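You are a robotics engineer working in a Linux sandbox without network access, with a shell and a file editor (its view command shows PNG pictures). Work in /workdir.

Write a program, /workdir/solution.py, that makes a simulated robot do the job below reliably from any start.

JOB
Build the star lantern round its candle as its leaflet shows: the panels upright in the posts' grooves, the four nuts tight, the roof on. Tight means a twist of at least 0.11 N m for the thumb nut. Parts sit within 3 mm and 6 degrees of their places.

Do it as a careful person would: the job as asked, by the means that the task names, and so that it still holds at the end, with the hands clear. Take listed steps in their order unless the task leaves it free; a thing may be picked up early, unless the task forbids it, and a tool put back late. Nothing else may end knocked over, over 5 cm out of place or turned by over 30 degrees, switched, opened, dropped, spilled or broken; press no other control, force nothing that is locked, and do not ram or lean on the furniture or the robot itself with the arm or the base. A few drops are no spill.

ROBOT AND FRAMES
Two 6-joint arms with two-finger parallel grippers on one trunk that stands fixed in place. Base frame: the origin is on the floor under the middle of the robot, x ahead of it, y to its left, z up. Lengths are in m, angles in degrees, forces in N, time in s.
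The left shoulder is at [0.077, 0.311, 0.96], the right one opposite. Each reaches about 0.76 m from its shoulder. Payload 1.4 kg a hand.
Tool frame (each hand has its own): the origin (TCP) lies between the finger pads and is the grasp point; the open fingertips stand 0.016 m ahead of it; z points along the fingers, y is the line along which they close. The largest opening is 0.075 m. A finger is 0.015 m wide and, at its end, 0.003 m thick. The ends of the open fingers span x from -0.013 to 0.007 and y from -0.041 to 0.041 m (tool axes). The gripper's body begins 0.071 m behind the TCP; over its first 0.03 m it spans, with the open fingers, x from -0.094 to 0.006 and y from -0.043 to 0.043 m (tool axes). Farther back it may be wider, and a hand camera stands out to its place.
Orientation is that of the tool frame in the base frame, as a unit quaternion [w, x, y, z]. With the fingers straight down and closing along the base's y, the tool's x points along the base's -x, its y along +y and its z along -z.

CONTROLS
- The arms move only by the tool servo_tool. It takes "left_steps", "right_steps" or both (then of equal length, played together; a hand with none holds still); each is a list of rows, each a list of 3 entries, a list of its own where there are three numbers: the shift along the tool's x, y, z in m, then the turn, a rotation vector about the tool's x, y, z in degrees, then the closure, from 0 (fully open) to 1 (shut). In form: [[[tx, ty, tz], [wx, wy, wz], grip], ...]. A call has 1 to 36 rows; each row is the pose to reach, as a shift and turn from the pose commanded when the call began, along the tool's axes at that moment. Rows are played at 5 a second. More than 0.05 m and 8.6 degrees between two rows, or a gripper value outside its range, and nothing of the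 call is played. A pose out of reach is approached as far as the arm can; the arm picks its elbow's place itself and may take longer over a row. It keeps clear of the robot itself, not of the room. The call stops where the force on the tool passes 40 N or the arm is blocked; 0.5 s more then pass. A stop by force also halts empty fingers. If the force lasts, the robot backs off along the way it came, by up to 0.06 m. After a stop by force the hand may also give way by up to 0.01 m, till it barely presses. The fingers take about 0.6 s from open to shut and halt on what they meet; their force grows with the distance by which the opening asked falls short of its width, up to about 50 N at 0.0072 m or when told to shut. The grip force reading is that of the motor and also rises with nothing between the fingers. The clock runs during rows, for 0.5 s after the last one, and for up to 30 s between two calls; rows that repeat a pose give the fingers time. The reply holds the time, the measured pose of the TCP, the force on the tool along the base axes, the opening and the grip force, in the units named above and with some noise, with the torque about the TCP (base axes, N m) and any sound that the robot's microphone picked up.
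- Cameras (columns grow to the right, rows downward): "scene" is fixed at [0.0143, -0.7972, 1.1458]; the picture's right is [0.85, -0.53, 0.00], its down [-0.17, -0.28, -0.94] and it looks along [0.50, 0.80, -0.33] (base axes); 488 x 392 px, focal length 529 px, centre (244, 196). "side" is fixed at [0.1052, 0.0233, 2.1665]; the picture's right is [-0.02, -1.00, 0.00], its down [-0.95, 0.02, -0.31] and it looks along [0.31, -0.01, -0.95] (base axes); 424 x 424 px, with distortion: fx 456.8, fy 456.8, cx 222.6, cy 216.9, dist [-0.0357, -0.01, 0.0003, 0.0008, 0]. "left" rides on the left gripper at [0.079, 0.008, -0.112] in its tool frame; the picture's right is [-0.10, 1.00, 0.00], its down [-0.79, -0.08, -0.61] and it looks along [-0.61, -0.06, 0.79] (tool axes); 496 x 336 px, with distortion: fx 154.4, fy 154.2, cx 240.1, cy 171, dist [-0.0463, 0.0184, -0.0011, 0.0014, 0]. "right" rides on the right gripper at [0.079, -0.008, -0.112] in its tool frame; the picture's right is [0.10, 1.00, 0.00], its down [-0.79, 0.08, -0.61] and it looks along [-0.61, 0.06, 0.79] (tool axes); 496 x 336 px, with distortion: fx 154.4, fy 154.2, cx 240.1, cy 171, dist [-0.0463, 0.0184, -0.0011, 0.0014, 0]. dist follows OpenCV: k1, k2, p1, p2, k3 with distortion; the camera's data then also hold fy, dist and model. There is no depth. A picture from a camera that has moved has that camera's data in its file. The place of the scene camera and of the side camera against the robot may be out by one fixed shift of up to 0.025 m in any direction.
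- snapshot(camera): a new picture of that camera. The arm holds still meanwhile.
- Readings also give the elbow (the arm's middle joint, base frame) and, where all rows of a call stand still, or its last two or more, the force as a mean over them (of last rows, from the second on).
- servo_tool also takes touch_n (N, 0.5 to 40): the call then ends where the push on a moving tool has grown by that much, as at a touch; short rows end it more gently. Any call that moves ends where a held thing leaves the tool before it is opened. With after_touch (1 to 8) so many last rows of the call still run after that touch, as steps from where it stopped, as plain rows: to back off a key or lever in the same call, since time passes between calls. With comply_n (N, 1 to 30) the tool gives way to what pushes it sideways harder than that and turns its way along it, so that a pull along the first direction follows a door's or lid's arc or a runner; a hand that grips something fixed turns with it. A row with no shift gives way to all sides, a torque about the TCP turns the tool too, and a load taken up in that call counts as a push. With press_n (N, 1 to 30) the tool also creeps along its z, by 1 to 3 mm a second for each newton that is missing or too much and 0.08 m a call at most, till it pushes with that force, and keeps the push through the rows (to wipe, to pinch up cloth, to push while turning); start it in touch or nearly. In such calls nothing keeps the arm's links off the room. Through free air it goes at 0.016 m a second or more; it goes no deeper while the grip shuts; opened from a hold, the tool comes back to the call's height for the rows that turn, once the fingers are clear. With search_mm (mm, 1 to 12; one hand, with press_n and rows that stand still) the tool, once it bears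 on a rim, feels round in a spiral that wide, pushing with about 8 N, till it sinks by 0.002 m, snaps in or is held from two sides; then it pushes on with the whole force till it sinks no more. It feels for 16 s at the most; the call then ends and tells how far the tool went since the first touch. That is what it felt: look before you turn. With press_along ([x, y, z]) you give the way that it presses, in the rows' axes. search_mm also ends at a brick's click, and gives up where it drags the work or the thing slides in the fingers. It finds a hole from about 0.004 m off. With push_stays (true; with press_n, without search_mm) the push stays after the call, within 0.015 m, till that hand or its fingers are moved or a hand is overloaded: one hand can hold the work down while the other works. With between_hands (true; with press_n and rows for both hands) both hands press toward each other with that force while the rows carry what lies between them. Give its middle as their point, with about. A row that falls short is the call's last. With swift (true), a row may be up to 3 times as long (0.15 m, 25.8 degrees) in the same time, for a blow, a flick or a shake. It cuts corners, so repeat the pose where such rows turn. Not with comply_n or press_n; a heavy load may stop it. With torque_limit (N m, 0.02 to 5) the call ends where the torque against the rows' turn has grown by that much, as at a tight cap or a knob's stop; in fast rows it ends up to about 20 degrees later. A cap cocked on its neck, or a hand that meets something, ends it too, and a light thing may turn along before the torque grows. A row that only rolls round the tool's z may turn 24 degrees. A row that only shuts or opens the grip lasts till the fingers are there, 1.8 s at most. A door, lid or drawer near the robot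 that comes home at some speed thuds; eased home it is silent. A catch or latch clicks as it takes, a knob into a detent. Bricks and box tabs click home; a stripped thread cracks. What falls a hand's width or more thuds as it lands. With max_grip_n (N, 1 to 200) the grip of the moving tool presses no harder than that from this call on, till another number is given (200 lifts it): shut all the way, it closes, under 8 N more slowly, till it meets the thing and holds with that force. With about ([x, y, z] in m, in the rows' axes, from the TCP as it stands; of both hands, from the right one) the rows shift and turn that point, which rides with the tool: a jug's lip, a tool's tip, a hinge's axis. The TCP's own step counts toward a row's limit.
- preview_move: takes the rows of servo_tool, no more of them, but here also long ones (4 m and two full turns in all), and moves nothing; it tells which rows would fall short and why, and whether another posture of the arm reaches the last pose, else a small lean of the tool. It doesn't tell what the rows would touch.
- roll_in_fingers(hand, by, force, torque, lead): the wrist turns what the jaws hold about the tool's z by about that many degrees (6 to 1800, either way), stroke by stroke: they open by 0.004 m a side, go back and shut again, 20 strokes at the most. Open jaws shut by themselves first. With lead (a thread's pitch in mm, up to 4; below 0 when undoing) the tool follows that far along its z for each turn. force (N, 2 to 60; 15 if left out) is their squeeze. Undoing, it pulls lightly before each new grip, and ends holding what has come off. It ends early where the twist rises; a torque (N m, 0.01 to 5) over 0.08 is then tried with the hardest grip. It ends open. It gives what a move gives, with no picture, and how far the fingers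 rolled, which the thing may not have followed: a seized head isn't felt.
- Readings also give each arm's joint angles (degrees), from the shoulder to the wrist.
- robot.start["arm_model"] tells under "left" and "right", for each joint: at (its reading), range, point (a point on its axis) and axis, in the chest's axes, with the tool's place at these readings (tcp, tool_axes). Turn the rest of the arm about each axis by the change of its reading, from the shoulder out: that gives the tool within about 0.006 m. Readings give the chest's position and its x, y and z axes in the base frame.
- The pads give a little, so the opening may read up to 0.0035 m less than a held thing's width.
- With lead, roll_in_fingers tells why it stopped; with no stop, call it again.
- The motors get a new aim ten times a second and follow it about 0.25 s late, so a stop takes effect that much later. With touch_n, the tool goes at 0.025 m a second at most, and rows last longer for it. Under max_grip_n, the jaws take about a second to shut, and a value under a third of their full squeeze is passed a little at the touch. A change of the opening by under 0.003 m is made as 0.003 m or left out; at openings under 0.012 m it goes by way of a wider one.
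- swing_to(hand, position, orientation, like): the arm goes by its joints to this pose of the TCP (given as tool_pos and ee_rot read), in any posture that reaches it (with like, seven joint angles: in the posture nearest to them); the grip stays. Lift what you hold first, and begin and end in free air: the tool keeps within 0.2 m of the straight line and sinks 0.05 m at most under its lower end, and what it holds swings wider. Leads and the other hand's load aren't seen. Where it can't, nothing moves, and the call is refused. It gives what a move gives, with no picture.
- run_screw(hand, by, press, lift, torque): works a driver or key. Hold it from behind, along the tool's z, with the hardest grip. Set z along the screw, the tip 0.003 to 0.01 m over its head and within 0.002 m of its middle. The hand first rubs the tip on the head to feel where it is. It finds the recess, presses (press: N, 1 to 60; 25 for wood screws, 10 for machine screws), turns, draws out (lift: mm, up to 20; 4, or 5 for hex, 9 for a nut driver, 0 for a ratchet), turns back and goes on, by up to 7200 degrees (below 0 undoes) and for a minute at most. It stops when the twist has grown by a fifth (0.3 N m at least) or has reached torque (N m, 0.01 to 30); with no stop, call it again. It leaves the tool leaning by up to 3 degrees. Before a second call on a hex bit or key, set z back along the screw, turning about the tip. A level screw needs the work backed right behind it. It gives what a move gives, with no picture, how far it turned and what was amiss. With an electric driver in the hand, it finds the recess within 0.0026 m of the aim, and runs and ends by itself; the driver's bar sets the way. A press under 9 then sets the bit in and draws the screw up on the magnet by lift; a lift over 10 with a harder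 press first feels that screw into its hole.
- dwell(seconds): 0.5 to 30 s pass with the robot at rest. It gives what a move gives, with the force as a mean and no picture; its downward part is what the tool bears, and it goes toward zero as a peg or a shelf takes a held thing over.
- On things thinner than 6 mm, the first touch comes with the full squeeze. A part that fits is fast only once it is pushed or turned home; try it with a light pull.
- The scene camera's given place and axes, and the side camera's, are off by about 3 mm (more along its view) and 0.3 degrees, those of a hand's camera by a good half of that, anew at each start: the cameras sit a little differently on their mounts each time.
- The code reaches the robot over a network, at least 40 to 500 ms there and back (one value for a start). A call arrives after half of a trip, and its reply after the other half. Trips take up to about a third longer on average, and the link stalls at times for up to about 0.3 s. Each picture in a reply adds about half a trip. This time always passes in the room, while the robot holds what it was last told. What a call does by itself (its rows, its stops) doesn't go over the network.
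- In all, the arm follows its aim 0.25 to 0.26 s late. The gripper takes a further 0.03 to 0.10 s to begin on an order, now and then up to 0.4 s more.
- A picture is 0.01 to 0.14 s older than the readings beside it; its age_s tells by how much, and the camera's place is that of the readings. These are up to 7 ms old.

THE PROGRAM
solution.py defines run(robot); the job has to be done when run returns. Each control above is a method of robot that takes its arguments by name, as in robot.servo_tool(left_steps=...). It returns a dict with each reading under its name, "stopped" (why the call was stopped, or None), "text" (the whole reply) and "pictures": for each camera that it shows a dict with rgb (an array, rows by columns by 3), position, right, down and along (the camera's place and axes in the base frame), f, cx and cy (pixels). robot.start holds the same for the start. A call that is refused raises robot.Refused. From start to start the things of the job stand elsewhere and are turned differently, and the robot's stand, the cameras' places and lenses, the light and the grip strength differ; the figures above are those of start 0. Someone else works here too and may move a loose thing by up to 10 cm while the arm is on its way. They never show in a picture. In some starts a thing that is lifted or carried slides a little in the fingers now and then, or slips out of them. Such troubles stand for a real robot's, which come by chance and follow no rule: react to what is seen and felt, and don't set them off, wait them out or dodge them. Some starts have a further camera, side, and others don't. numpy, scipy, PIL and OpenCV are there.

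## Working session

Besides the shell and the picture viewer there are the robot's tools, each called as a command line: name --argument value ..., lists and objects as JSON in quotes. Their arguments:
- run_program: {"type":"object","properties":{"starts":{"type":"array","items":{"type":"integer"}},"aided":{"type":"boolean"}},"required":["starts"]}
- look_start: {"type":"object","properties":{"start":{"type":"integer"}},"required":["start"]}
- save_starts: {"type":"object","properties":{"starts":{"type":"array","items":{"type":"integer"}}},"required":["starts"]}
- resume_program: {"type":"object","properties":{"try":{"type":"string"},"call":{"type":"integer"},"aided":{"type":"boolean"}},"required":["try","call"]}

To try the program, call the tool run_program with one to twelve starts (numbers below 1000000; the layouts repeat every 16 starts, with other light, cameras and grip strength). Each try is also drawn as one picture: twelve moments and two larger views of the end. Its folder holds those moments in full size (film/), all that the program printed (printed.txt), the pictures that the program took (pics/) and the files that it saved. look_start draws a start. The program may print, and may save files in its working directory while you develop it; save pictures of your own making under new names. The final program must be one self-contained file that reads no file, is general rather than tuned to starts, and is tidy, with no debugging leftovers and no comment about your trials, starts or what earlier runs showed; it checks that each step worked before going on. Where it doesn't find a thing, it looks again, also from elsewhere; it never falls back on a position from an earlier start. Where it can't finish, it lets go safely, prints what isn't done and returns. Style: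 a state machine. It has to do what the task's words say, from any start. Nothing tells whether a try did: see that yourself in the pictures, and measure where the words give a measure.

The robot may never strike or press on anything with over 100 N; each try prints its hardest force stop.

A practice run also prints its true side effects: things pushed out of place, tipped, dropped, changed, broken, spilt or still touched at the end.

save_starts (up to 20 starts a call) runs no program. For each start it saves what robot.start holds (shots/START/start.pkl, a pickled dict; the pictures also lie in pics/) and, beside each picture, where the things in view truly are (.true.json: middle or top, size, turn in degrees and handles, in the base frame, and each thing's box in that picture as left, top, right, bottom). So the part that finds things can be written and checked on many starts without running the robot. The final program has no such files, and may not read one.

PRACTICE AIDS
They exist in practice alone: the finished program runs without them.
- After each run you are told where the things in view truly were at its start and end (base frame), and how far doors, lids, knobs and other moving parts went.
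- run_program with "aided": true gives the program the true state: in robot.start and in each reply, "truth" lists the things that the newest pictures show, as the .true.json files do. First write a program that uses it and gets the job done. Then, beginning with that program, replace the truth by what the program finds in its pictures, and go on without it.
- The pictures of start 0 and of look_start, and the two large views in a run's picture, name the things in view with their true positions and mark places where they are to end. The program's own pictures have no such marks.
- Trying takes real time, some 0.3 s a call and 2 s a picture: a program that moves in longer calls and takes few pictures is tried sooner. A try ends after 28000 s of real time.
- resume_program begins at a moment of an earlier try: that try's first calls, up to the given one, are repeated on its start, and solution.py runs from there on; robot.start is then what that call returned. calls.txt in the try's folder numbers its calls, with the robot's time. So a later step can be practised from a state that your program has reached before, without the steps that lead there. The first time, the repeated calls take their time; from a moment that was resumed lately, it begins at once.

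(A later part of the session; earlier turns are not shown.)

```bash
cd /workdir; cat src/f_find.py src/g_space.py
```

```text
# ---------------------------------------------------------------- finding things

CELL = 4 * MM


def tone_volume(views, masks, T, low, high, levels, tone):
    """The chance of a tone on a grid in frame T, as a mean over the views that see each cell."""
    axes = [np.arange(a, b, CELL) for a, b in zip(low, high)] + [levels]
    points = apply(T, np.stack(np.meshgrid(*axes, indexing="ij"), -1)).reshape(len(axes[0]), -1, 3)
    total, weights = 0, 1e-3
    for view, mask in zip(views, masks):
        uv, good = view.project(points)
        weight = good * pixels(mask, uv) * np.minimum(0.25 / np.linalg.norm(points - view.eye, axis=2), 1) ** 2
        total, weights = total + weight * pixels(view.chances[tone], uv), weights + weight
    shape = [len(axis) for axis in axes]
    return (total / weights).reshape(shape).astype(np.float32), weights.reshape(shape)


def find_mat(views):
    """A first, rough pose of the mat: the place where a rectangle of its size covers the most teal."""
    low, high, best = (-0.1, -0.9), (1.1, 0.9), (0, None)
    masks = [view.open_part(view.screens, MAT_Z) * (1 - view.chances[GREY]) for view in views]
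    for yaw in np.arange(-20, 21, 2.5) * DEG:
        T = pose((0, 0, MAT_Z), rot_z(yaw))
        teal, weights = tone_volume(views, masks, T, low, high, [0.0], TEAL)
        vote = ((teal - 0.3) * (weights > 0.01))[..., 0].astype(np.float32)
        score = cv2.boxFilter(vote, -1, tuple(int(2 * half * MM / CELL) | 1 for half in MAT_HALF[::-1]))
        cell = np.unravel_index(score.argmax(), score.shape)
        if score.max() > max(best[0], 0.1):
            best = score.max(), T @ pose([*(low + CELL * np.array(cell)), 0])
    return best[1]


def rest_table():
    """Per kind the ways it can rest: its turn, the period of its yaw, and the yaw steps worth trying."""
    up, side, over = np.eye(3), rot_x(np.pi / 2), rot_x(np.pi)
    table = {"base": [(up, 90, 9)], "frame": [(up, 90, 9)],
             "panel": [(up, 180, 18), (side, 360, 24)],
             "roof": [(up, 90, 6), (rot_x(124.7 * DEG), 360, 18)],
             "post": [(up, 360, 24), (side, 360, 24), (side @ rot_z(np.pi / 2), 360, 24),
                      (side @ rot_z(np.pi), 360, 24)],
             "candle": [(up, 0, 1), (side, 360, 18)],
             "cup": [(up, 0, 1), (over, 0, 1), (side, 360, 12)],
             "nut": [(up, 0, 1), (side, 360, 12), (over, 0, 1)]}
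    return {kind: [(R, [rot_z(period * DEG * k / steps) @ R for k in range(steps)]) for R, period, steps in rests]
            for kind, rests in table.items()}


RESTS = rest_table()
MAIN_TONE = {"base": BROWN, "frame": BROWN, "panel": BLUE, "roof": RED, "post": WOOD, "candle": WAX,
             "cup": BRASS, "nut": BRASS}
FLAT, LOOSE, ANYHOW = spread(3, 8, 0.05, 0.05), spread(3, 8, 0.3, 4), spread(3, 8, 3, 8)


def ground(points):
    """The height of what lies under points in the mat's frame: the mat, the rack or the table."""
    x, y = points[..., 0] / MM, points[..., 1] / MM
    on_mat = (np.abs(x) < MAT_HALF[0]) & (np.abs(y) < MAT_HALF[1])
    on_rack = (np.abs(x - 42) < 85) & (np.abs(y - 300) < 47)
    on_rails = (np.abs(x - 70) < 70) & (np.abs(np.abs(y + 290) - 30) < 4)
    return np.select([on_rack, on_rails, on_mat], [17 * MM, 9 * MM, 0], TABLE_Z - MAT_Z)


def dropped(kind, R, middle):
    """The pose, in the mat's frame, of a part turned by R and let down with its middle over a point."""
    shape = SHAPES[kind]
    T = pose(np.r_[middle[:2], 0] - R @ shape.centre, R)
    points = apply(T, shape.wire)
    heights = ground(points)
    if kind == "panel" and R[2, 2] > 0.9:
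        heights = np.minimum(heights, 4 * MM)
    return shifted(T, UP * (heights - points[:, 2]).max())


def probes(shape, tone, R):
    """Points within and just beside a shape that is turned by R, from the ground under its middle."""
    skin = shape.skin[shape.skin[:, 6] == tone, :3]
    inside = (skin[::len(skin) // 40] - shape.centre) @ R.T * 0.85
    ring = inside + 9 * MM * np.c_[np.resize(circle(1, n=7), (len(inside), 2)), np.zeros(len(inside))]
    ring = np.vstack([ring, inside + (unit(inside * [1, 1, 0]) * 0.15 * shape.radius + 0.8 * (ring - inside))])
    ring = ring[~shape.blocks(shape.centre + 10 * R[2], ring @ R + shape.centre - 0.1 * R[2], 3 * MM)]
    foot = UP * ((shape.tips - shape.centre) @ R[2]).min()
    return inside - foot, ring - foot


class Finder:
    """Looks for parts in a set of views. All its poses are in the mat's frame."""

    def __init__(self, world, views):
        self.world, self.views, self.mat = world, views, world.mat.T

    def nearest(self, point, count):
        point = apply(self.mat, point)
        seeing = [view for view in self.views if view.project(point)[1]
                  and in_sight(view.eye, point[None], view.screens)[0]]
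        return sorted(seeing, key=lambda view: norm(view.eye - point))[:count]

    def guesses(self, kind, low, high):
        """Places where a part's tone fills its shape and no more, best first, with the turns that may fit."""
        if kind == "panel":
            yield from ((np.array(slot) * MM, [rot_z(np.pi / 2)]) for slot in RACK_SLOTS
                        if (low < np.array(slot) * MM).all() and (np.array(slot) * MM < high).all())
        shape, tone = SHAPES[kind], MAIN_TONE[kind]
        levels = np.arange(-4, 2 * shape.radius / MM, 7) * MM
        masks = [self.mask(view, tone) for view in self.views]
        volume = tone_volume(self.views, masks, self.mat, low, high, levels, tone)[0]
        pad, (nx, ny) = int(shape.radius / CELL) + 5, volume.shape[:2]
        volume = np.pad(np.moveaxis(volume, 2, 0), ((0, 0), (pad, pad), (pad, pad)))
        turns, scores = [], []
        for rest, yaws in RESTS[kind]:
            inside, beside = probes(shape, tone, rest)
            for R in yaws:
                means = []
                for points in (inside, beside):
                    cells = np.round((points @ (R @ rest.T).T)[:, :2] / CELL).astype(int) + pad
                    layers = np.abs(points[:, 2:] - levels).argmin(1)
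                    means.append(sum(volume[k, i:i + nx, j:j + ny] for (i, j), k in zip(cells, layers)) / len(points))
                turns.append(R)
                scores.append(cv2.dilate(means[0] - 0.7 * means[1], None))
        best = cv2.GaussianBlur(np.max(scores, axis=0), (0, 0), 1)
        for _ in range(6):
            i, j = np.unravel_index(best.argmax(), best.shape)
            if best[i, j] < 0.2:
                return
            here = np.array([score[i, j] for score in scores])
            yield low + CELL * np.array([i, j]), [R for R, score in zip(turns, here) if score > 0.85 * here.max() - 0.04]
            cv2.circle(best, (int(j), int(i)), max(int(0.4 * shape.radius / CELL), 4), 0, -1)

    def mask(self, view, tone):
        """Where a view may show something new. Wood can be told only against the mat."""
        known = [(thing.shape, thing.T, 1.5 * MM) for thing in self.world.parts()]
        mask = view.open_part(view.screens + known, self.mat[2, 3])
        if tone == WOOD:
            mask *= 1 - view.open_part([(SHAPES["mat"], self.mat, -2 * MM)], self.mat[2, 3] - 0.01)
        return mask

    def refine(self, shape, T, deviations, views, reaches):
        """Draws a pose to the edges in the views."""
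        screens = self.world.screens()
        for reach in reaches:
            W = self.mat @ T
            middle = pose(apply(T, shape.centre))
            J = twists(self.mat @ middle) @ spun(self.mat[:3, :3]) * deviations
            outlines = [o for o in (Outline(view, shape, W, view.screens + screens, reach) for view in views) if len(o)]
            step = np.zeros(6)
            for ease in (2.5, 1.0) if outlines else ():
                A, b = map(sum, zip(*(o.evidence(J @ step, ease * (0.4 + 0.2 * reach)) for o in outlines)))
                step = np.linalg.solve(J.T @ A @ J + np.eye(6), J.T @ b)
            T = nudged(middle, step * deviations) @ inv(middle) @ T
        return T

    def merit(self, shape, T, views):
        return merit(views, shape, self.mat @ T, self.world.screens())

    def settle(self, kind, middle, turns):
        """The best pose of a part near a point: its merits, the pose, and how free it is to shift and lean."""
        shape, views = SHAPES[kind], self.nearest(np.r_[middle, 0.01], 6)
        flat, tried, found = LOOSE if kind == "panel" else FLAT, [], []
        for R in turns:
            T = self.refine(shape, dropped(kind, R, middle), FLAT, views[:3], (8, 3.5))
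            T = dropped(kind, T[:3, :3], apply(T, shape.centre))
            tried.append((self.merit(shape, T, views[:3])[0], T))
        for _, T in sorted(tried, key=lambda entry: -entry[0])[:4]:
            T = self.refine(shape, T, flat, views, (3, 2, 1.5))
            found.append((self.merit(shape, T, views), T, flat))
        (best, rim, _), T, _ = max(found, key=lambda entry: entry[0][0])
        middle, ring = apply(T, shape.centre), np.c_[circle(1), np.zeros(16)]
        under = ground(middle + 1.2 * shape.radius * ring)
        starts = [T] if rim < 0.45 else []
        if np.ptp(under) > 0 and kind not in ("panel", "frame", "base"):
            slope = unit(np.cross(UP, (under.mean() - under) @ ring))
            starts = [T] + [dropped(kind, rot_exp(slope * lean * DEG) @ R, middle)
                            for lean in (14, 30) for R in (T[:3, :3], rot_z(yaw_of(T)))]
        for start in starts:
            T = self.refine(shape, start, ANYHOW, views, (5, 3, 2, 1.5, 1.5))
            total, *shares = self.merit(shape, T, views)
            found.append(((total - 0.1 * abs(best) - 3, *shares), T, ANYHOW))
        return max(found, key=lambda entry: entry[0][0])

    def find(self, kind, low, high, needed=0.95):
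        """Puts the missing parts of a kind where the views show them, within a window on the table."""
        world, shape = self.world, SHAPES[kind]
        for middle, turns in self.guesses(kind, np.array(low), np.array(high)):
            missing = [thing for thing in world.things if thing.kind == kind and not thing.known]
            if not missing:
                return
            if any(norm(apply(other.T, other.shape.centre)[:2] - apply(self.mat, np.r_[middle, 0])[:2]) < 0.013
                   for other in world.parts()):
                continue
            (total, edges, tones), T, doubt = self.settle(kind, middle, turns)
            free = all(gap_between(shape, self.mat @ T, other.shape, other.T, 0) > -3 * MM for other in world.parts())
            print("guess", kind, middle, len(turns), round(total), round(edges, 2), round(tones, 2), doubt is FLAT, free)
            if edges > 0.2 and edges + tones > needed and free:
                world.put(missing[0], self.mat @ T, doubt / 2)


# ---------------------------------------------------------------- free space

class Trouble(Exception):
    """A step that did not go as planned."""


class Space:
    """What one arm has to keep clear of, as the world stands."""

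    def __init__(self, world, arm, skip=(), alone=False, more=()):
        self.arm, mat = arm, world.mat.T
        self.load = [(thing.shape, inv(arm.tool()) @ thing.T) for thing in world.parts() if thing.rides(arm)]
        self.solids = [(thing.shape, thing.T, 0) for thing in world.parts()
                       if not thing.rides(arm) and thing not in skip]
        self.solids += [(shape, mat, 0) for shape in (world.mat.shape, STANDS, TABLE_TOP)] + [(*body, 0) for body in more]
        self.solids += [(ROOM, mat, 0.012), (PLATFORM, np.eye(4), 0.02)]
        if not alone:
            self.solids += [(shape, T, 0.02) for shape, T in world.other(arm).bodies()]
        self.backs = np.array([inv(T) for _, T, _ in self.solids])
        self.boxes = np.array([[shape.low - grow, shape.high + grow] for shape, _, grow in self.solids])

    def gaps(self, bodies, enough):
        """The clearances, where less than enough, between posed shapes and the solids."""
        found = []
        for body, B in bodies:
            centres = self.backs[:, :3] @ B @ np.r_[body.centre, 1]
            apart = np.linalg.norm(centres - np.clip(centres, self.boxes[:, 0], self.boxes[:, 1]), axis=1)
            for k in np.nonzero(apart < body.radius + enough)[0]:
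                shape, T, grow = self.solids[k]
                found.append(gap_between(shape, T, body, B, enough + grow) - grow)
        return np.array(found + [enough])

    def gap(self, q, enough):
        """The clearance of the arm, with what it holds, at the readings q."""
        bodies = self.arm.bodies(q)
        return self.gaps(bodies + [(shape, bodies[0][1] @ T) for shape, T in self.load], enough).min()

    def exits(self, q):
        """Postures that lead away from the table: none, straight up, straight back, or by the shoulder."""
        T = self.arm.tool(q)
        moves = self.arm.solve(np.array([shifted(T, d) for d in (0.04 * UP, -0.05 * T[:3, 2], 0.09 * UP)]))
        lifts = [np.clip(q + high * np.array([0, -1, 0, 0.4, 0, 0]) * DEG, *LIMITS.T) for high in (7, 14, 24)]
        return [q] + sorted((p for p in [*moves, *lifts] if not np.isnan(p[0])), key=lambda p: swept(p, q))

    def free(self, a, b, first, last):
        """Whether the way from a to b keeps a clearance that starts at first and ends at last."""
        length = swept(a, b)
        u = np.linspace(0, 1, int(length / 0.012) + 2)
        grown = 0.15 * np.maximum(length * u - 0.02, 0)
        needs = np.minimum(np.minimum(first + grown, last + grown[::-1]), MARGIN)
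        return all(self.gap(a + u[k] * (b - a), MARGIN) >= needs[k] for k in np.argsort(np.arange(len(u)) * 0.618 % 1))

    def route(self, start, end):
        """The corners of a free way between two postures, or None."""
        sides = []
        for q in (start, end):
            gap = self.gap(q, MARGIN) - 1.5 * MM
            exits = [(p, self.gap(p, MARGIN) - 1.5 * MM) for p in self.exits(q)]
            sides.append([(k, p, own) for k, (p, own) in enumerate(exits) if self.free(q, p, gap, own)])
        pairs = sorted(itertools.product(*sides), key=lambda pair: pair[0][0] + pair[1][0])
        for (i, a, first), (j, b, last) in pairs:
            if self.free(a, b, first, last):
                return [a] * (i > 0) + [b] * (j > 0) + [end]
        for (i, a, first), (j, b, last) in pairs:
            one, two = (np.r_[q[0], PARKED[1:4], q[4:]] for q in (a, b))
            if all(self.free(*leg) for leg in ((a, one, first, MARGIN), (two, b, MARGIN, last), (one, two, MARGIN, MARGIN))):
                return [a] * (i > 0) + [one, two] + [b] * (j > 0) + [end]
        return None


MARGIN = 0.018
PARKED = np.array([0, -10, 95, 70, 0, 0]) * DEG


def swept(a, b):
    """About how far the hand's parts go between two postures."""
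    return norm((b - a) * [0.45, 0.45, 0.4, 0.28, 0.2, 0.11])


def strain(q):
    """A cost for postures near a joint's limit, or far from plain."""
    room = np.minimum(q - LIMITS[:, 0], LIMITS[:, 1] - q) / DEG
    return (np.maximum(1 - room / [10, 10, 22, 10, 25, 12], 0) ** 2).sum(-1) * 3 + (q[..., 4] / 0.8) ** 2


def viewpoints(world, arm, points, before=(), busy=(), distance=0.17):
    """Postures that show the points from near by, and from another side than before; best first.

    The posed shapes in busy are where the other arm is going to be.
    """
    middle, space = np.mean(points, axis=0), Space(world, arm)
    heading = np.arctan2(*(middle - arm.shoulder[:3, 3])[1::-1])
    turns = np.array([rot_z(heading) @ rot_y(np.pi - tilt * DEG) @ rot_x(side * DEG) @ rot_z(roll * DEG)
                      for tilt in (0, 18, 36, 54, 72) for side in (-25, 0, 25) for roll in (-90, -45, 0, 45, 90)])
    sights = unit([(-0.3, 0, 1), (-0.55, -0.6, 1), (-0.55, 0.6, 1), (-0.2, -0.35, 1), (-0.2, 0.35, 1),
                   (0.1, -0.7, 1), (0.1, 0.7, 1), (0.15, 0, 1)])
    ranges = distance * np.array([1, 1.15, 1.35, 1.6, 1.9, 2.3])
    R, sight, far = (np.array(column) for column in zip(*itertools.product(turns, sights, ranges)))
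    rays, poses = np.einsum("nij,nj->ni", R, sight), np.tile(np.eye(4), (len(R), 1, 1))
    poses[:, :3, :3], poses[:, :3, 3] = R, middle - rays * far[:, None] - R @ arm.eye()[:3, 3]
    qs, poses = np.vstack([arm.solve(poses), arm.q]), np.vstack([poses, [arm.tool()]])
    eyes = poses @ arm.eye()
    seen = np.einsum("npi,nij->npj", points - eyes[:, None, :3, 3], eyes[:, :3, :3])
    framed = (np.abs(seen[..., :2]) < seen[..., 2:] * [1.4, 0.98]).all((1, 2))
    rays = middle - eyes[:, :3, 3]
    costs = 3 * np.linalg.norm(rays, axis=1) / distance + 3 * (unit(rays)[:, 2] + 0.65) ** 2
    costs += strain(qs) + 0.35 * np.linalg.norm(qs - arm.q, axis=1) + np.where(framed, 0, np.nan)
    costs[-1] -= 0.7
    for eye in before:
        costs += 4 * (unit(rays) @ unit(middle - eye)) ** 4
    order = np.argsort(costs)[:np.isfinite(costs).sum()]
    hand = np.vstack([arm.bodies()[0][0].tips[::7], CAMERA.tips[::3]])
    hands = np.einsum("nij,pj->npi", poses[order, :3, :3], hand) + poses[order, None, :3, 3]
    free = np.ones(len(order), bool)
    for shape, T, grow in space.solids + [(*body, 0.013) for body in busy]:
        local = apply(inv(T), hands)
        near = free[:, None] & ((local > shape.low - grow - 0.022) & (local < shape.high + grow + 0.022)).all(2)
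        near[near] = shape.distance(local[near]) < grow + 0.022
        free &= ~near.any(1)
    screens = [(shape, T, grow) for shape, T, grow in world.screens()
               if shape.distance(apply(inv(T), points)).min() > 2 * MM + grow]
    screens += [(shape, T, 3 * MM) for shape, T in (busy[:4] or world.other(arm).bodies())]
    for k in order[free][:500]:
        bodies = arm.bodies(qs[k])
        if (in_sight(eyes[k, :3, 3], points, screens + [(*bodies[0], 2 * MM)]).mean() > 0.6
                and space.gap(qs[k], 0.025) > 0.02
                and all(gap_between(*body, *other, 0.035) >= 0.035 for body in bodies for other in busy)):
            yield qs[k]
```

```bash
cd /workdir; cat src/h_plan.py; cat exp/dev.py exp/r1.py exp/pk.py exp/tap.py mk.sh tools/ed.py tools/sh.py tools/lib.py
```

```text
# ---------------------------------------------------------------- grasps and places

class Grasps:
    """All ways to hold one kind of part: the tool's poses in the part's frame, the widths and the costs.

    A hold is a point of the part, the turns of the closing line about the part's axis, the width there,
    how far ahead of the TCP the point lies, a cost, and the slants at which the fingers may meet it.
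    """

    def __init__(self, holds, step=6):
        rows = []
        for point, turns, width, ahead, cost, slants in holds:
            for turn, tilt, slant in itertools.product(turns, np.arange(-180, 180, step), slants):
                held = pose(np.array(point) * MM, rot_z(turn * DEG) @ rot_y((180 - tilt) * DEG))
                back = pose((MM, 0, -ahead * MM))
                rows.append((held @ pose(R=rot_x(slant * DEG)) @ back, held @ back, width * MM,
                             cost + min((tilt / 30) ** 2, 3) + (slant / 9) ** 2, ahead * MM, tilt))
        self.taken, self.held, self.width, self.cost, self.ahead, self.tilt = map(np.array, zip(*rows))


ROUND, SQUARE = range(0, 360, 10), range(0, 360, 90)
GRASPS = {
    "base": Grasps([((x, y, 99), range(0, 360, 20), 4, 3, 0, [0]) for x, y in rect(ROD, ROD)], 10),
    "cup": Grasps([((0, 0, 13), ROUND, 39.6, 11, 0, [0]), ((0, 0, 8), ROUND, 39.6, 11, 1, [0])]),
    "candle": Grasps([((0, 0, 32), ROUND, 34, 7, 0, [0]), ((0, 0, 22), ROUND, 34, 7, 1, [0])]),
    "post": Grasps([((0, 0, 73), SQUARE, 19.8, 5, 0, [0]), ((0, 0, 73), SQUARE, 19.8, 10, 1, [0])]),
    "panel": Grasps([((0, 0, 72), (0, 180), 4, 8, 0, range(-28, 29, 4)), ((0, 0, 76), (90, 270), 72, 13, 14, [0])]),
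    "frame": Grasps([(rot_z(turn * DEG) @ [x, 42.15, 4], (turn, turn + 180), 35.7, 8, abs(x) / 8, [0])
                     for turn in SQUARE for x in (-10, 0, 10)]),
    "nut": Grasps([((0, 0, 7), ROUND, 16.6, 11, 0, [0]), ((0, 0, 8), ROUND, 16.6, 13, 1, [0])]),
    "roof": Grasps([((0, 0, 38), ROUND, 16, 11, 0, [0])])}

# Per kind: its foot over the base's foot when seated, how far it slides in, and the height it comes down from.
FRAME_FLOOR = SOCKET_FLOOR + POST_HEIGHT
SEATING = {kind: np.array(heights) * MM for kind, heights in {
    "cup": (RECESS_FLOOR, PLATE - RECESS_FLOOR, 108), "candle": (RECESS_FLOOR + CUP_FLOOR, 16 - CUP_FLOOR, 106),
    "post": (SOCKET_FLOOR, ROD_TOP - SOCKET_FLOOR, 110), "panel": (PLATE, FRAME_FLOOR - PLATE, 108),
    "frame": (FRAME_FLOOR, ROD_TOP - FRAME_FLOOR, 27), "nut": (ROD_TOP - 2, 2, 12),
    "roof": (FRAME_FLOOR + FRAME_HEIGHT - 7, 7, 30)}.items()}
BACK, SPARES = 0.045, (6 * MM, 3.5 * MM)


class Goal:
    """A pose for a part: on the mat, or in one of the base's numbered seats."""

    def __init__(self, carrier, local, cost=0.0, seat=None):
        self.carrier, self.local, self.cost, self.seat = carrier, local, cost, seat

    @property
    def T(self):
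        return self.carrier.T @ self.local


class Grooves(Goal):
    """A panel's seat, which lies as the two posts stand."""

    def __init__(self, base, one, other, turn):
        super().__init__(base, pose(-UP * (FRAME_FLOOR - PLATE) * MM, rot_z(turn * DEG)), seat=one.seat)
        self.one, self.other = one, other

    @property
    def T(self):
        a, b = apply(self.one.T, np.array([7, 0, POST_HEIGHT]) * MM), apply(self.other.T, np.array([0, 7, POST_HEIGHT]) * MM)
        across = unit(np.cross(UP, b - a))
        return pose((a + b) / 2, np.c_[np.cross(across, UP), across, UP]) @ self.local


def seats(world, kind):
    """The free seats for a kind, each with every turn that fits."""
    taken = [thing.seat for thing in world.parts(kind)]
    at, count, turns = {"post": ((-ROD, -ROD), 4, [0]), "nut": ((-ROD, -ROD), 4, ROUND),
                        "panel": ((0, -ROD), 4, (0, 180)), "frame": ((0, 0), 1, SQUARE),
                        "roof": ((0, 0), 1, SQUARE)}.get(kind, ((0, 0), 1, range(0, 360, 5)))
    foot = np.r_[np.array(at) * MM, SEATING[kind][0]]
    if kind in ("candle", "roof"):
        under = [thing for thing in world.parts("cup" if kind == "candle" else "frame") if thing.seat == 0]
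        return [Goal(thing, pose(foot - UP * SEATING[thing.kind][0], rot_z(turn * DEG)), seat=0)
                for thing in under for turn in turns]
    if kind == "panel":
        posts = {post.seat: post for post in world.parts("post")}
        return [Grooves(world.base, posts[k], posts[(k + 1) % 4], turn) for k in range(4) if k not in taken for turn in turns]
    return [Goal(world.base, pose(R=rot_z(k * np.pi / 2)) @ pose(foot, rot_z(turn * DEG)), seat=k)
            for k in range(count) if k not in taken for turn in turns]


def spot_grid(step):
    x, y = np.meshgrid(*(np.arange(-half, half + 1, step) * MM for half in MAT_HALF))
    return np.c_[x.ravel(), y.ravel(), np.zeros(x.size)]


def spans(world, spots):
    """How far points on the mat are from the left and from the right arm's upright axis."""
    return [np.linalg.norm((apply(world.mat.T, spots) - arm.shoulder[:3, 3])[:, :2], axis=1) for arm in world.arms]


def outline_on_mat(world, thing):
    return apply(inv(world.mat.T) @ thing.T, thing.shape.wire[::3])[:, :2]


def work_spots(world):
    """Places for the base where both arms can work on it, each with the small parts that lie in the way."""
    spots, found = spot_grid(6), []
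    left, right = spans(world, spots)
    reach = ((left - 0.375) / np.where(left > 0.375, 0.028, 0.05)) ** 2 + (np.maximum(right - 0.47, 0) / 0.045) ** 2
    spots, reach = spots[reach < 20], reach[reach < 20]
    others = [(thing, outline_on_mat(world, thing)) for thing in world.parts() if not thing.rides(world.base)]
    for yaw in np.arange(-45, 45, 15) * DEG:
        R, cost, blocked = rot_z(yaw), reach.copy(), []
        cost[(np.abs(spots[:, :2]) + 0.06 * np.abs(R[0]).sum() > np.array(MAT_HALF) * MM).any(1)] = np.inf
        for thing, points in others + [(None, STANDS.wire[::3, :2])]:
            gap = np.abs((points - spots[:, None, :2]) @ R[:2, :2]).max(2).min(1) - 0.06
            if thing and thing.kind in ("cup", "candle", "nut", "roof"):
                cost += np.where(gap < 0.025, 1.5, np.maximum(1 - gap / 0.05, 0) * 2)
                blocked.append((thing, gap < 0.025))
            else:
                cost += np.where(gap < 0.015, np.inf, np.maximum(1 - gap / 0.07, 0) ** 2 * 8)
        found += [(Goal(world.mat, pose(spots[k], R), cost[k]), [thing for thing, near in blocked if near[k]])
                  for k in np.argsort(cost)[:8] if np.isfinite(cost[k])]
    return sorted(found, key=lambda entry: entry[0].cost)


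def rests(world, thing, rest, site):
    """Free places on the mat, near the left arm, to put a part down at. The base is to stand at site."""
    spots, shape = spot_grid(15), thing.shape
    size = np.linalg.norm(((shape.tips - shape.centre) @ rest.T)[:, :2], axis=1).max()
    points = [outline_on_mat(world, other) for other in world.parts() if other is not thing]
    points = np.vstack(points + [STANDS.wire[:, :2], apply(site, SHAPES["base"].skin[:, :3])[:, :2]])
    room = np.linalg.norm(points - spots[:, None, :2], axis=2).min(1) - size
    cost = (np.maximum(spans(world, spots)[0] - 0.4, 0) / 0.05) ** 2 + np.maximum(1 - room / 0.06, 0) ** 2 * 6
    cost += 3 * np.linalg.norm(spots - apply(thing.local, shape.centre), axis=1)
    cost[(room < 0.018) | (np.abs(spots[:, :2]) + size + 6 * MM > np.array(MAT_HALF) * MM).any(1)] = np.inf
    goals = []
    while len(goals) < 14 * 24 and np.isfinite(cost.min()):
        k = cost.argmin()
        T = dropped(thing.kind, rest, spots[k])
        goals += [Goal(world.mat, pose(spots[k], rot_z(turn * DEG)) @ shifted(T, -spots[k]), cost[k])
                  for turn in range(0, 360, 15)]
        cost[np.linalg.norm(spots - spots[k], axis=1) < 0.04] = np.inf
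    return goals


class Move:
    """A plan to take a part and put it at a goal."""

    def __init__(self, arm, thing, k, goal):
        self.arm, self.thing, self.goal = arm, thing, goal
        grasps = GRASPS[thing.kind]
        self.taken, self.held, self.width = grasps.taken[k], grasps.held[k], grasps.width[k]
        self.pinch = np.array([-MM, 0, grasps.ahead[k]])
        self.lift = 0.017 if thing.kind == "panel" else 0.012
        self.rise = 0.015 if goal.seat is None else SEATING[thing.kind][2]
        self.opening = self.parting = self.retreat = None

    def opened(self, spare):
        return float(np.clip(self.width + 2 * spare, 0.014, 0.075))

    def crowding(self, space, poses, opening, load=False):
        """A cost for the nearness of things along the tool's way; infinite where it would touch."""
        cost = 0
        for q in self.arm.solve(np.array(poses)):
            if np.isnan(q[0]):
                return np.inf
            bodies = self.arm.bodies(q, opening)
            gaps = space.gaps([(self.thing.shape, bodies[0][1] @ inv(self.held))] if load else bodies, 0.007)
            if gaps.min() < (-1 if load else 0.9) * MM:
                return np.inf
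            cost += (np.maximum(1 - gaps / 0.007, 0) ** 2).sum()
        return 3 * cost / len(poses)

    def rate_taking(self, space, without):
        """Chooses the opening. The second space lacks the part itself."""
        T = self.thing.T @ self.taken
        way = [shifted(T, -T[:3, 2] * back) for back in np.linspace(0, BACK, 4)]
        cost, self.opening = min((self.crowding(space, way, self.opened(spare)) + k, self.opened(spare))
                                 for k, spare in enumerate(SPARES))
        return cost if np.isinf(cost) else cost + self.crowding(without, [shifted(T, UP * self.lift)], self.width)

    def rate_placing(self, without, placed):
        """Chooses how to let go and leave. The second space has the part at its goal."""
        T = self.goal.T @ self.held
        self.parting = self.opened(3 * MM)
        way = [shifted(T, UP * high) for high in np.linspace(0, self.rise, int(self.rise / 0.016) + 2)]
        cost = self.crowding(without, way, self.width)
        if self.goal.seat is None and np.isfinite(cost):
            cost += self.crowding(without, way[-1:], self.width, load=True)
        if np.isinf(cost):
            return cost
        far = 0.1 if self.thing.kind in ("cup", "candle") and self.goal.seat is not None else 0.04
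        ways = [-T[:3, 2] * far, UP * far]
        costs = [self.crowding(placed, [shifted(T, d * part) for part in np.linspace(0, 1, 6)], self.parting) for d in ways]
        self.retreat = ways[int(np.argmin(costs))]
        return cost + min(costs)


def turning_cost(arm, poses):
    """For each of the tool's poses, a cost for how little of a turn about its axis is in reach."""
    turns = np.array([pose(R=rot_z(turn * DEG)) for turn in (-40, -20, 20, 40)])
    return strain(arm.solve(poses[..., None, :, :] @ turns)).max(-1)


def plan_move(world, thing, goals):
    """The cheapest way for either arm to take a part to one of the goals: its cost and the Move."""
    grasps, options = GRASPS[thing.kind], []
    ends, seated = np.array([goal.T for goal in goals]), goals[0].seat is not None
    sample = Move(None, thing, 0, goals[0])

    def effort(arm, poses, high):
        raised, backed = poses.copy(), poses.copy()
        raised[..., 2, 3] += high
        backed[..., :3, 3] -= BACK * poses[..., :3, 2]
        cost = strain(arm.solve(np.array([poses, raised, backed]))).max(0)
        return np.where(poses[..., 2, 2] < -0.2, cost + 1.5 * (1 + poses[..., 2, 2]), np.nan)

    for arm in world.arms:
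        first = grasps.cost + effort(arm, thing.T @ grasps.taken, sample.lift)
        if seated and thing.kind == "nut":
            first[grasps.tilt != 0] = np.nan
        usable = np.argsort(first)[:min(np.isfinite(first).sum(), 400)]
        places = ends @ grasps.held[usable, None]
        total = first[usable, None] + effort(arm, places, sample.rise) + [goal.cost for goal in goals]
        if seated and thing.kind == "nut":
            total += turning_cost(arm, places)
        options += [(total[i, j], arm, usable[i], goals[j], places[i, j]) for i, j in zip(*np.nonzero(np.isfinite(total)))]
    spaces = {arm: (Space(world, arm, alone=True), Space(world, arm, [thing], alone=True)) for arm in world.arms}
    best, rated = (np.inf, None), {}
    for cost, arm, k, goal, place in sorted(options, key=lambda option: option[0]):
        if cost + 1 > best[0] or len(rated) > (1500 if best[1] is None else 300):
            break
        move, (space, without) = Move(arm, thing, k, goal), spaces[arm]
        taking, placing = (arm, k), (arm, (place / MM).round().astype(int).tobytes(), move.width)
        if taking not in rated and rated.get(placing, [0])[0] < np.inf:
            rated[taking] = move.rate_taking(space, without), move.opening
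        if placing not in rated and rated[taking][0] < np.inf:
            placed = Space(world, arm, [thing], alone=True, more=[(thing.shape, goal.T)])
            rated[placing] = move.rate_placing(without, placed), move.parting, move.retreat
        if taking in rated and placing in rated and cost + rated[taking][0] + rated[placing][0] < best[0]:
            move.opening, move.parting, move.retreat = rated[taking][1:] + rated[placing][1:]
            best = cost + rated[taking][0] + rated[placing][0], move
    return best


import os as _os, traceback as _tb
_sc=np.array([1e3]*3+[57.3]*3)
_KIND={'lantern base':'base','candle cup':'cup','battery candle':'candle','grooved post':'post','star panel':'panel','top frame':'frame','lantern roof':'roof','thumb nut':'nut'}
_J=[None]
def _f(a,d=1): return '['+' '.join(f'{x:.{d}f}' for x in np.ravel(a))+']'
def _wrap(cls,name,after):
    f=getattr(cls,name)
    def g(self,*a,**k):
        r=f(self,*a,**k);after(self,r,*a,**k);return r
    setattr(cls,name,g)
_poses=open('poses.pkl','wb')
def _looked(rig,views,*arms):
    j=_J[0];t=j.thing;w=j.world;o=f'   look#{rig.robot.n} {"".join(a.name[0] for a in arms)}'
    if t is not None and t.known:
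        m=j.move
        if m and m.thing is t:
            if t.carrier is m.arm: o+=' goal'+_f(offset(m.goal.T,t.T)*_sc)+' in'+_f(offset(inv(m.held),t.local)*_sc)+f' gap{m.arm.opening*1e3:.1f}'
            elif j.state=='take': o+=' grasp'+_f(offset(np.eye(4),inv(t.T@m.taken)@m.arm.tool())*_sc)
            else: o+=' goal'+_f(offset(m.goal.T,t.T)*_sc)
    print(o)
    for k,v in enumerate(views):
        _pickle.dump((rig.robot.n-len(views)+k+1,v.arm.name,v.T,[(x.kind,x.T) for x in w.things if x.known],[(a.frames(),a.opening) for a in w.arms],j.state,w.things.index(t) if t else None,[x.known for x in w.things]),_poses);_poses.flush()
_wrap(Rig,'look',_looked)
def drive(robot,job,state,until=lambda j,s:False):
    _J[0]=job;robot.n0=getattr(job,'calls',0);t0=_time.time()
    while state and not until(job,state):
        job.state=state
        if state in('choose','take','carry','insert','release','tighten','screw'):
            job.calls=robot.n;save((job,state),f's{robot.n:04d}.pkl')
        t=job.thing;o=f'#{robot.n} t={robot.last["t"]:.0f} r={_time.time()-t0:.0f} {state} {t.kind if t else ""}'
        if state=='take':
            m=job.move;P=t.T@m.taken;Q=m.goal.T@m.held
            o+=f' {m.arm.name} seat={m.goal.seat} at{_f(t.middle*1e3,0)} tilt{np.degrees(tilt_of(t.T)):.0f} yaw{np.degrees(yaw_of(t.local)):.0f} tool {np.degrees(np.arccos(-P[2,2])):.0f}/{np.degrees(np.arccos(-Q[2,2])):.0f} slant{np.degrees(norm(offset(m.taken,m.held)[3:])):.0f} open{m.opening*1e3:.0f}'
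        print(o)
        try: state=job.step(state) if hasattr(job,'step') else getattr(job,state)()
        except Exception: print(_tb.format_exc()[-900:]);break
    job.calls=robot.n;save((job,state),f's{robot.n:04d}.pkl');print('end',robot.n,state)
def begin(robot):
    robot=Tap(robot)
    if robot.start['t']<0.01: return robot,Job(robot),'survey'
    run,call=open('/workdir/resume.txt').read().split()
    job,state=restore(f'/workdir/runs/{run}/s{int(call):04d}.pkl',robot);robot.n=int(call);open('first.txt','w').write(call)
    return robot,job,state
def _moved(rig,r,arm,T,*a,**k):
    j=_J[0]
    if j.state in('insert','screw','tighten') and j.move.thing.carrier is arm: print(f'   move#{rig.robot.n} {_f([x*1e3 if np.ndim(x)==0 else x[0] for x in a[:1]])} {_f(offset(j.move.goal.T,j.move.thing.T)[:3]*1e3)} aim{_f(offset(rig.aimed(arm),arm.tool())[:3]*1e3)} F{_f(rig.robot.last[arm.name+"_contact_force"],0)}')
_wrap(Rig,'line',_moved);_wrap(Rig,'stir',_moved)
def run(robot):
    robot,job,state=begin(robot);job.move.rise=.108
    drive(robot,job,state,lambda j,s:s=='screw')


import pickle as _pickle, io as _io
class _P(_pickle.Pickler):
    def persistent_id(s,o):
        g=globals()
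        if isinstance(o,type) and g.get(o.__name__) is o and not o.__module__.startswith(('scipy','numpy')): return ('c',o.__name__)
        if isinstance(o,Shape):
            for k,v in SHAPES.items():
                if v is o: return ('s',k)
            for k,v in g.items():
                if v is o: return ('c',k)
        if type(o).__name__=='Tap': return ('r',0)
    def reducer_override(s,o):
        if type(o).__name__=='View':
            return (type(o).__new__,(type(o),),{k:v for k,v in o.__dict__.items() if k not in('image','chances','screens')}) if 0 else (_view,({k:v for k,v in o.__dict__.items() if k not in('image','chances','screens')},))
        return NotImplemented
class _view:
    def __new__(c,d):
        v=View.__new__(View);v.__dict__.update(d);v.image=v.rgb.astype(np.float32);v.chances=tone_chances(v.rgb);v.screens=[];return v
class _U(_pickle.Unpickler):
    robot=None
    def persistent_load(s,p): return {'c':lambda:globals()[p[1]],'s':lambda:SHAPES[p[1]],'r':lambda:s.robot}[p[0]]()
def save(o,f): _P(open(f,'wb'),4).dump(o)
def restore(f,robot=None):
    u=_U(open(f,'rb'));u.robot=robot;return u.load()


import pickle as _pickle, builtins as _b, time as _time
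class Tap:
    def __init__(s,robot):
        s._r=robot; s.start=robot.start; s.Refused=robot.Refused; s._f=open('log.pkl','wb'); s.n=0
        _pickle.dump(dict(robot.start),s._f); s.last=dict(robot.start); s.truth=robot.start.get('truth')
    def __getattr__(s,name):
        def f(**k):
            r=getattr(s._r,name)(**k); s.n+=1; s.last.update(r)
            _pickle.dump((name,k,dict(r)),s._f); s._f.flush(); return r
        return f
_out=open('out.txt','w')
def print(*a): _b.print(*a,file=_out,flush=True)
np.set_printoptions(precision=3,suppress=True,linewidth=170)
#!/bin/sh
cd /workdir; cat src/[a-y]_*.py exp/pk.py exp/tap.py exp/dev.py exp/$1.py > solution.py; python -m py_compile solution.py
def sub(f,*pairs):
    import glob
    f=glob.glob(f"/workdir/src/{f}_*.py")[0] if len(f)==1 else f
    s=open(f).read()
    for a,b in pairs:
        assert s.count(a)==1,(f,a,s.count(a))
        s=s.replace(a,b)
    open(f,"w").write(s)
def cut(f,a,b,new):
    import glob
    f=glob.glob(f"/workdir/src/{f}_*.py")[0] if len(f)==1 else f
    s=open(f).read();i=s.index(a);j=s.index(b,i) if b else len(s)
    open(f,"w").write(s[:i]+new+s[j:])
# sh.py run cols half scale calls... : pictures with overlays, cropped round the current thing (half=0: whole); n or n:x,y ; suffix r = raw
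exec(open('/workdir/tools/lib.py').read())
def stream(f):
    f=open(f,'rb')
    while True:
        try: yield pickle.load(f)
        except Exception: return
def looks(run,want=None):
    d=f'/workdir/runs/{run}';n0=int(open(d+'/first.txt').read()) if os.path.exists(d+'/first.txt') else 0
    P={e[0]:e for e in stream(d+'/poses.pkl')}
    for n,e in enumerate(stream(d+'/log.pkl')):
        if n and e[0]=='snapshot' and (want is None or n+n0 in want):
            v=View(e[2]['pictures'][e[1]['camera']]);p=P.get(n+n0)
            if not p: yield n+n0,v,[],None,None;continue
            _,name,v.T,things,arms,state,cur,known=p;k=HANDS.index(name);v.name=name
            v.screens=[(gripper_shape(round(o/MM)),F[6],1.5*MM) for F,o in arms]+[(CAMERA,arms[1-k][0][6],3*MM)]
            yield n+n0,v,things,(sum(known[:cur]) if cur is not None and known[cur] else None),state
def others(things,i): return [(SHAPES[k],T,.2*MM) for j,(k,T) in enumerate(things) if j and j!=i]+[(STANDS,things[0][1],0)]
if __name__=='__main__':
    run,cols,half,sc=sys.argv[1],int(sys.argv[2]),int(sys.argv[3]),float(sys.argv[4]);ims=[]
    A=[(int(a.split(':')[0].rstrip('r')),a) for a in sys.argv[5:]];L={e[0]:e for e in looks(run,{n for n,_ in A})}
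    for n,a in A:
        _,v,things,cur,state=L[n];im=cv2.resize(v.rgb,None,fx=sc,fy=sc,interpolation=cv2.INTER_CUBIC if sc>1 else cv2.INTER_AREA)
        for i,(k,T) in enumerate(things if 'r' not in a else []):
            o=Outline(v,SHAPES[k],T,v.screens+others(things,i),1.5)
            if len(o):
                for uv,d,s in zip(o.uv,o.shift,o.strength):
                    cv2.circle(im,tuple(np.round(((uv+.5)*sc-.5)*16).astype(int)),9 if sc>1.5 else 4,(0,255,255) if abs(d)<.7 and s>.1 else (255,0,255),-1,cv2.LINE_AA,4)
        if half:
            c=np.array(list(map(int,a.split(':')[1].split(',')))) if ':' in a else v.project(apply(things[cur][1],SHAPES[things[cur][0]].centre*[1,1,.5]))[0] if cur is not None else v.size/2
            h=int(half*sc);x,y=np.clip((c*sc).astype(int),h,np.array(im.shape[1::-1])-h);im=im[y-h:y+h,x-h:x+h]
        ims.append(im)
    sheet(ims,cols,'/workdir/o.png',labels=[a for _,a in A])
import glob,pickle,sys,time,json,os
for _f in sorted(glob.glob('/workdir/src/[a-y]_*.py')): exec(compile(open(_f).read(),_f,'exec'))
exec(open('/workdir/exp/pk.py').read())
sys.path.insert(0,'/workdir/tools')
from ld import sheet
np.set_printoptions(precision=3,suppress=True,linewidth=170)
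def load(run):
    d=glob.glob(f'/workdir/runs/{run}')[0];f=open(d+'/log.pkl','rb');st=pickle.load(f);log=[]
    while True:
        try: log.append(pickle.load(f))
        except Exception: break
    return st,log
def shots(log): return [(k['camera'],r['pictures'][k['camera']]) for n,k,r in log if n=='snapshot']
KIND={'lantern base':'base','candle cup':'cup','battery candle':'candle','grooved post':'post','star panel':'panel','top frame':'frame','lantern roof':'roof','thumb nut':'nut'}
def truth_poses(tr):
    out=[]
    for t in tr:
        k=KIND[t['name']];R=rot_z(t['yaw']*DEG);c=np.array(t['centre'])
        out.append((k,pose(c-[0,0,t['size'][2]/2],R),t['tilt']))
    return out
def truth_mat(tr):
    fr=[t for t in tr if t['name']=='top frame'][0];y=(fr['yaw']+90)*DEG
    return pose(np.r_[fr['centre'][:2],MAT_Z]-rot_z(y)@[.07,-.29,0],rot_z(y))
def draw(w,v,sc=2,things=None):
    im=cv2.resize(v.rgb,None,fx=sc,fy=sc,interpolation=cv2.INTER_CUBIC)
    for t in things or [t for t in w.things if t.known]:
        o=Outline(v,t.shape,t.T,v.screens+w.screens(t),1.5)
        if len(o):
            for uv,d,s in zip(o.uv,o.shift,o.strength):
                cv2.circle(im,tuple(np.round(((uv+.5)*sc-.5)*16).astype(int)),12,(0,255,255) if abs(d)<.7 and s>.1 else (255,0,255),-1,cv2.LINE_AA,4)
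    return im
```

```bash
cd /workdir; grep -h '^#' runs/011_start25/out.txt runs/012_start25/out.txt runs/013_start25/out.txt | cut -c1-150; nproc; free -g; ls runs/013_start25 | head -30
```

```text
#0 t=0 r=0 survey 
#35 t=80 r=149 choose 
#35 t=80 r=149 inspect base
#39 t=120 r=201 plan base
#39 t=120 r=201 take base right seat=None at[498 -18 808] tilt0 yaw6 tool 0/0 slant0 open16
#52 t=152 r=268 carry base
#53 t=158 r=280 put base
#55 t=163 r=291 release base
#60 t=167 r=302 choose base
#60 t=167 r=302 inspect cup
#64 t=180 r=322 plan cup
#64 t=180 r=323 take cup left seat=0 at[385 -19 758] tilt0 yaw-0 tool 18/18 slant0 open52
#74 t=206 r=370 carry cup
#75 t=212 r=381 insert cup
#90 t=241 r=456 release cup
#95 t=248 r=473 choose cup
#95 t=248 r=473 inspect candle
#100 t=269 r=502 plan candle
#100 t=269 r=502 take candle left seat=0 at[439 252 775] tilt0 yaw-4 tool 0/2 slant0 open46
#110 t=294 r=547 carry candle
#112 t=307 r=568 insert candle
#139 t=352 r=686 release candle
#144 t=359 r=710 choose candle
#144 t=359 r=710 inspect post
#150 t=380 r=740 plan post
#150 t=380 r=740 take post left seat=3 at[518 146 792] tilt0 yaw-90 tool 6/6 slant0 open32
#159 t=401 r=793 carry post
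#160 t=406 r=812 insert post
#160 t=406 r=0 insert post
#179 t=461 r=197 release post
#184 t=467 r=216 choose post
#184 t=467 r=216 inspect post
#190 t=491 r=250 plan post
#190 t=491 r=251 take post left seat=0 at[515 87 792] tilt0 yaw-2 tool 12/12 slant0 open32
#199 t=512 r=300 carry post
#200 t=519 r=318 insert post
#227 t=592 r=576 release post
#232 t=597 r=595 choose post
#232 t=597 r=595 inspect post
#238 t=620 r=630 plan post
#238 t=620 r=630 take post left seat=2 at[591 147 792] tilt0 yaw-89 tool 24/24 slant0 open32
#247 t=641 r=675 carry post
#248 t=649 r=693 insert post
#269 t=711 r=914 release post
#274 t=717 r=932 choose post
#274 t=717 r=932 inspect post
#280 t=737 r=961 plan post
#280 t=737 r=961 take post left seat=1 at[589 86 792] tilt0 yaw180 tool 30/30 slant0 open32
#290 t=761 r=1020 carry post
#291 t=770 r=1046 insert post
#327 t=856 r=1339 release post
#332 t=862 r=1359 choose post
#332 t=862 r=1359 inspect panel
#338 t=882 r=1385 plan panel
#338 t=882 r=1386 take panel left seat=3 at[520 259 795] tilt2 yaw91 tool 2/0 slant0 open16
#349 t=906 r=1435 carry panel
#349 t=906 r=0 carry panel
#351 t=920 r=25 insert panel
#366 t=948 r=130 release panel
#371 t=954 r=145 choose panel
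#371 t=954 r=145 inspect panel
#377 t=974 r=172 plan panel
#377 t=974 r=172 take panel left seat=2 at[562 258 795] tilt1 yaw91 tool 6/6 slant4 open16
#386 t=997 r=225 carry panel
#387 t=1004 r=242 insert panel
#408 t=1043 r=394 release panel
#413 t=1048 r=418 choose panel
#413 t=1048 r=418 inspect panel
#418 t=1063 r=445 plan panel
#418 t=1063 r=445 take panel left seat=0 at[605 257 794] tilt2 yaw92 tool 15/12 slant12 open16
#429 t=1090 r=567 carry panel
#430 t=1098 r=587 insert panel
#450 t=1139 r=779 release panel
#455 t=1145 r=805 choose panel
#455 t=1145 r=805 inspect panel
#460 t=1161 r=833 plan panel
#460 t=1161 r=834 take panel left seat=1 at[647 255 794] tilt2 yaw92 tool 19/6 slant20 open16
#475 t=1196 r=1003 carry panel
#476 t=1202 r=1025 insert panel
2
               total        used        free      shared  buff/cache   available
Mem:               3           0           3           0           0           3
Swap:              0           0           0
calls.txt
film
film.png
first.txt
log.pkl
out.txt
pics
poses.pkl
printed.txt
s0349.pkl
s0351.pkl
s0366.pkl
s0371.pkl
s0377.pkl
s0386.pkl
s0387.pkl
s0408.pkl
s0413.pkl
s0418.pkl
s0429.pkl
s0430.pkl
s0450.pkl
s0455.pkl
s0460.pkl
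s0475.pkl
s0476.pkl
s0506.pkl
solution.py
```

View /workdir/start0/pics/000_scene.png

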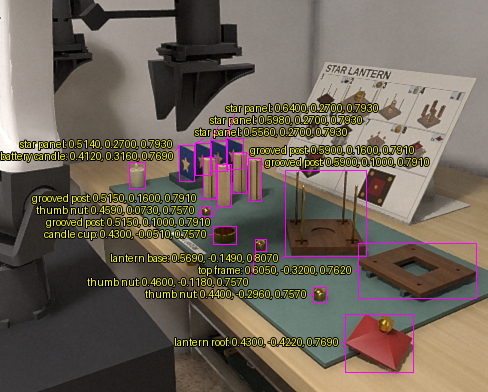

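```bash
cd /workdir; for d in runs/006_* runs/010_* runs/011_*; do echo $d $(stat -c '%y' $d/solution.py | cut -c12-19) $(stat -c '%w' $d/log.pkl | cut -c12-19) $(stat -c '%y' $d/log.pkl | cut -c12-19) $(tail -1 $d/calls.txt | cut -c1-60); done; sed -n '160,232p' runs/012_start25/calls.txt | cut -c1-70 | head -50
```

```text
runs/006_start16 02:57:23 02:57:24 02:59:28 36 70.2 s snapshot
runs/006_start17 02:57:15 02:57:16 02:59:21 36 70.7 s snapshot
runs/006_start19 02:57:23 02:57:24 02:59:28 36 68.2 s snapshot
runs/006_start20 02:56:34 02:56:35 02:58:45 36 69.2 s snapshot
runs/006_start21 02:56:33 02:56:35 02:58:52 36 77.8 s snapshot
runs/006_start22 02:56:32 02:56:32 02:58:42 36 67.6 s snapshot
runs/006_start23 02:56:33 02:56:35 02:58:44 36 70.6 s snapshot
runs/006_start24 02:55:47 02:55:48 02:58:10 36 77.8 s snapshot
runs/006_start25 02:55:49 02:55:50 02:58:13 36 75.2 s snapshot
runs/006_start26 02:55:49 02:55:50 02:58:14 36 77.0 s snapshot
runs/006_start27 02:55:49 02:55:51 02:58:04 36 72.2 s snapshot
runs/006_start34 02:57:15 02:57:16 02:59:25 36 73.2 s snapshot
runs/010_start16 03:47:01 03:47:03 03:55:11 104 267.2 s snapshot
runs/010_start25 03:47:01 03:47:03 03:57:16 124 321.7 s snapshot
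runs/011_start16 04:05:49 04:05:51 04:12:44 84 224.1 s snapshot
runs/011_start25 04:05:50 04:05:52 04:22:12 182 450.4 s snapshot
160 406.4 s servo_tool
161 414.7 s servo_tool
162 415.9 s servo_tool
163 416.1 s snapshot
164 416.6 s snapshot
165 421.0 s servo_tool
166 421.3 s snapshot
167 421.7 s snapshot
168 425.9 s servo_tool
169 426.2 s snapshot
170 426.7 s snapshot
171 431.2 s servo_tool
172 436.3 s servo_tool
173 441.5 s servo_tool
174 447.1 s servo_tool
175 450.9 s servo_tool
176 456.8 s servo_tool
177 460.6 s servo_tool
178 460.8 s snapshot
179 461.2 s snapshot
180 462.9 s servo_tool
181 464.4 s servo_tool
182 466.6 s servo_tool
183 466.8 s snapshot
184 467.3 s snapshot
185 476.2 s servo_tool
186 478.0 s servo_tool
187 482.5 s servo_tool
188 482.8 s snapshot
189 490.8 s servo_tool
190 491.0 s snapshot
191 494.2 s servo_tool
192 498.6 s servo_tool
193 498.9 s snapshot
194 504.3 s servo_tool
195 504.6 s snapshot
196 506.7 s servo_tool
197 508.7 s servo_tool
198 512.4 s servo_tool
199 512.7 s snapshot
200 518.8 s servo_tool
201 522.9 s servo_tool
202 523.2 s snapshot
203 523.6 s snapshot
204 528.1 s servo_tool
205 528.3 s snapshot
206 528.8 s snapshot
207 533.2 s servo_tool
208 533.5 s snapshot
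209 533.9 s snapshot
```

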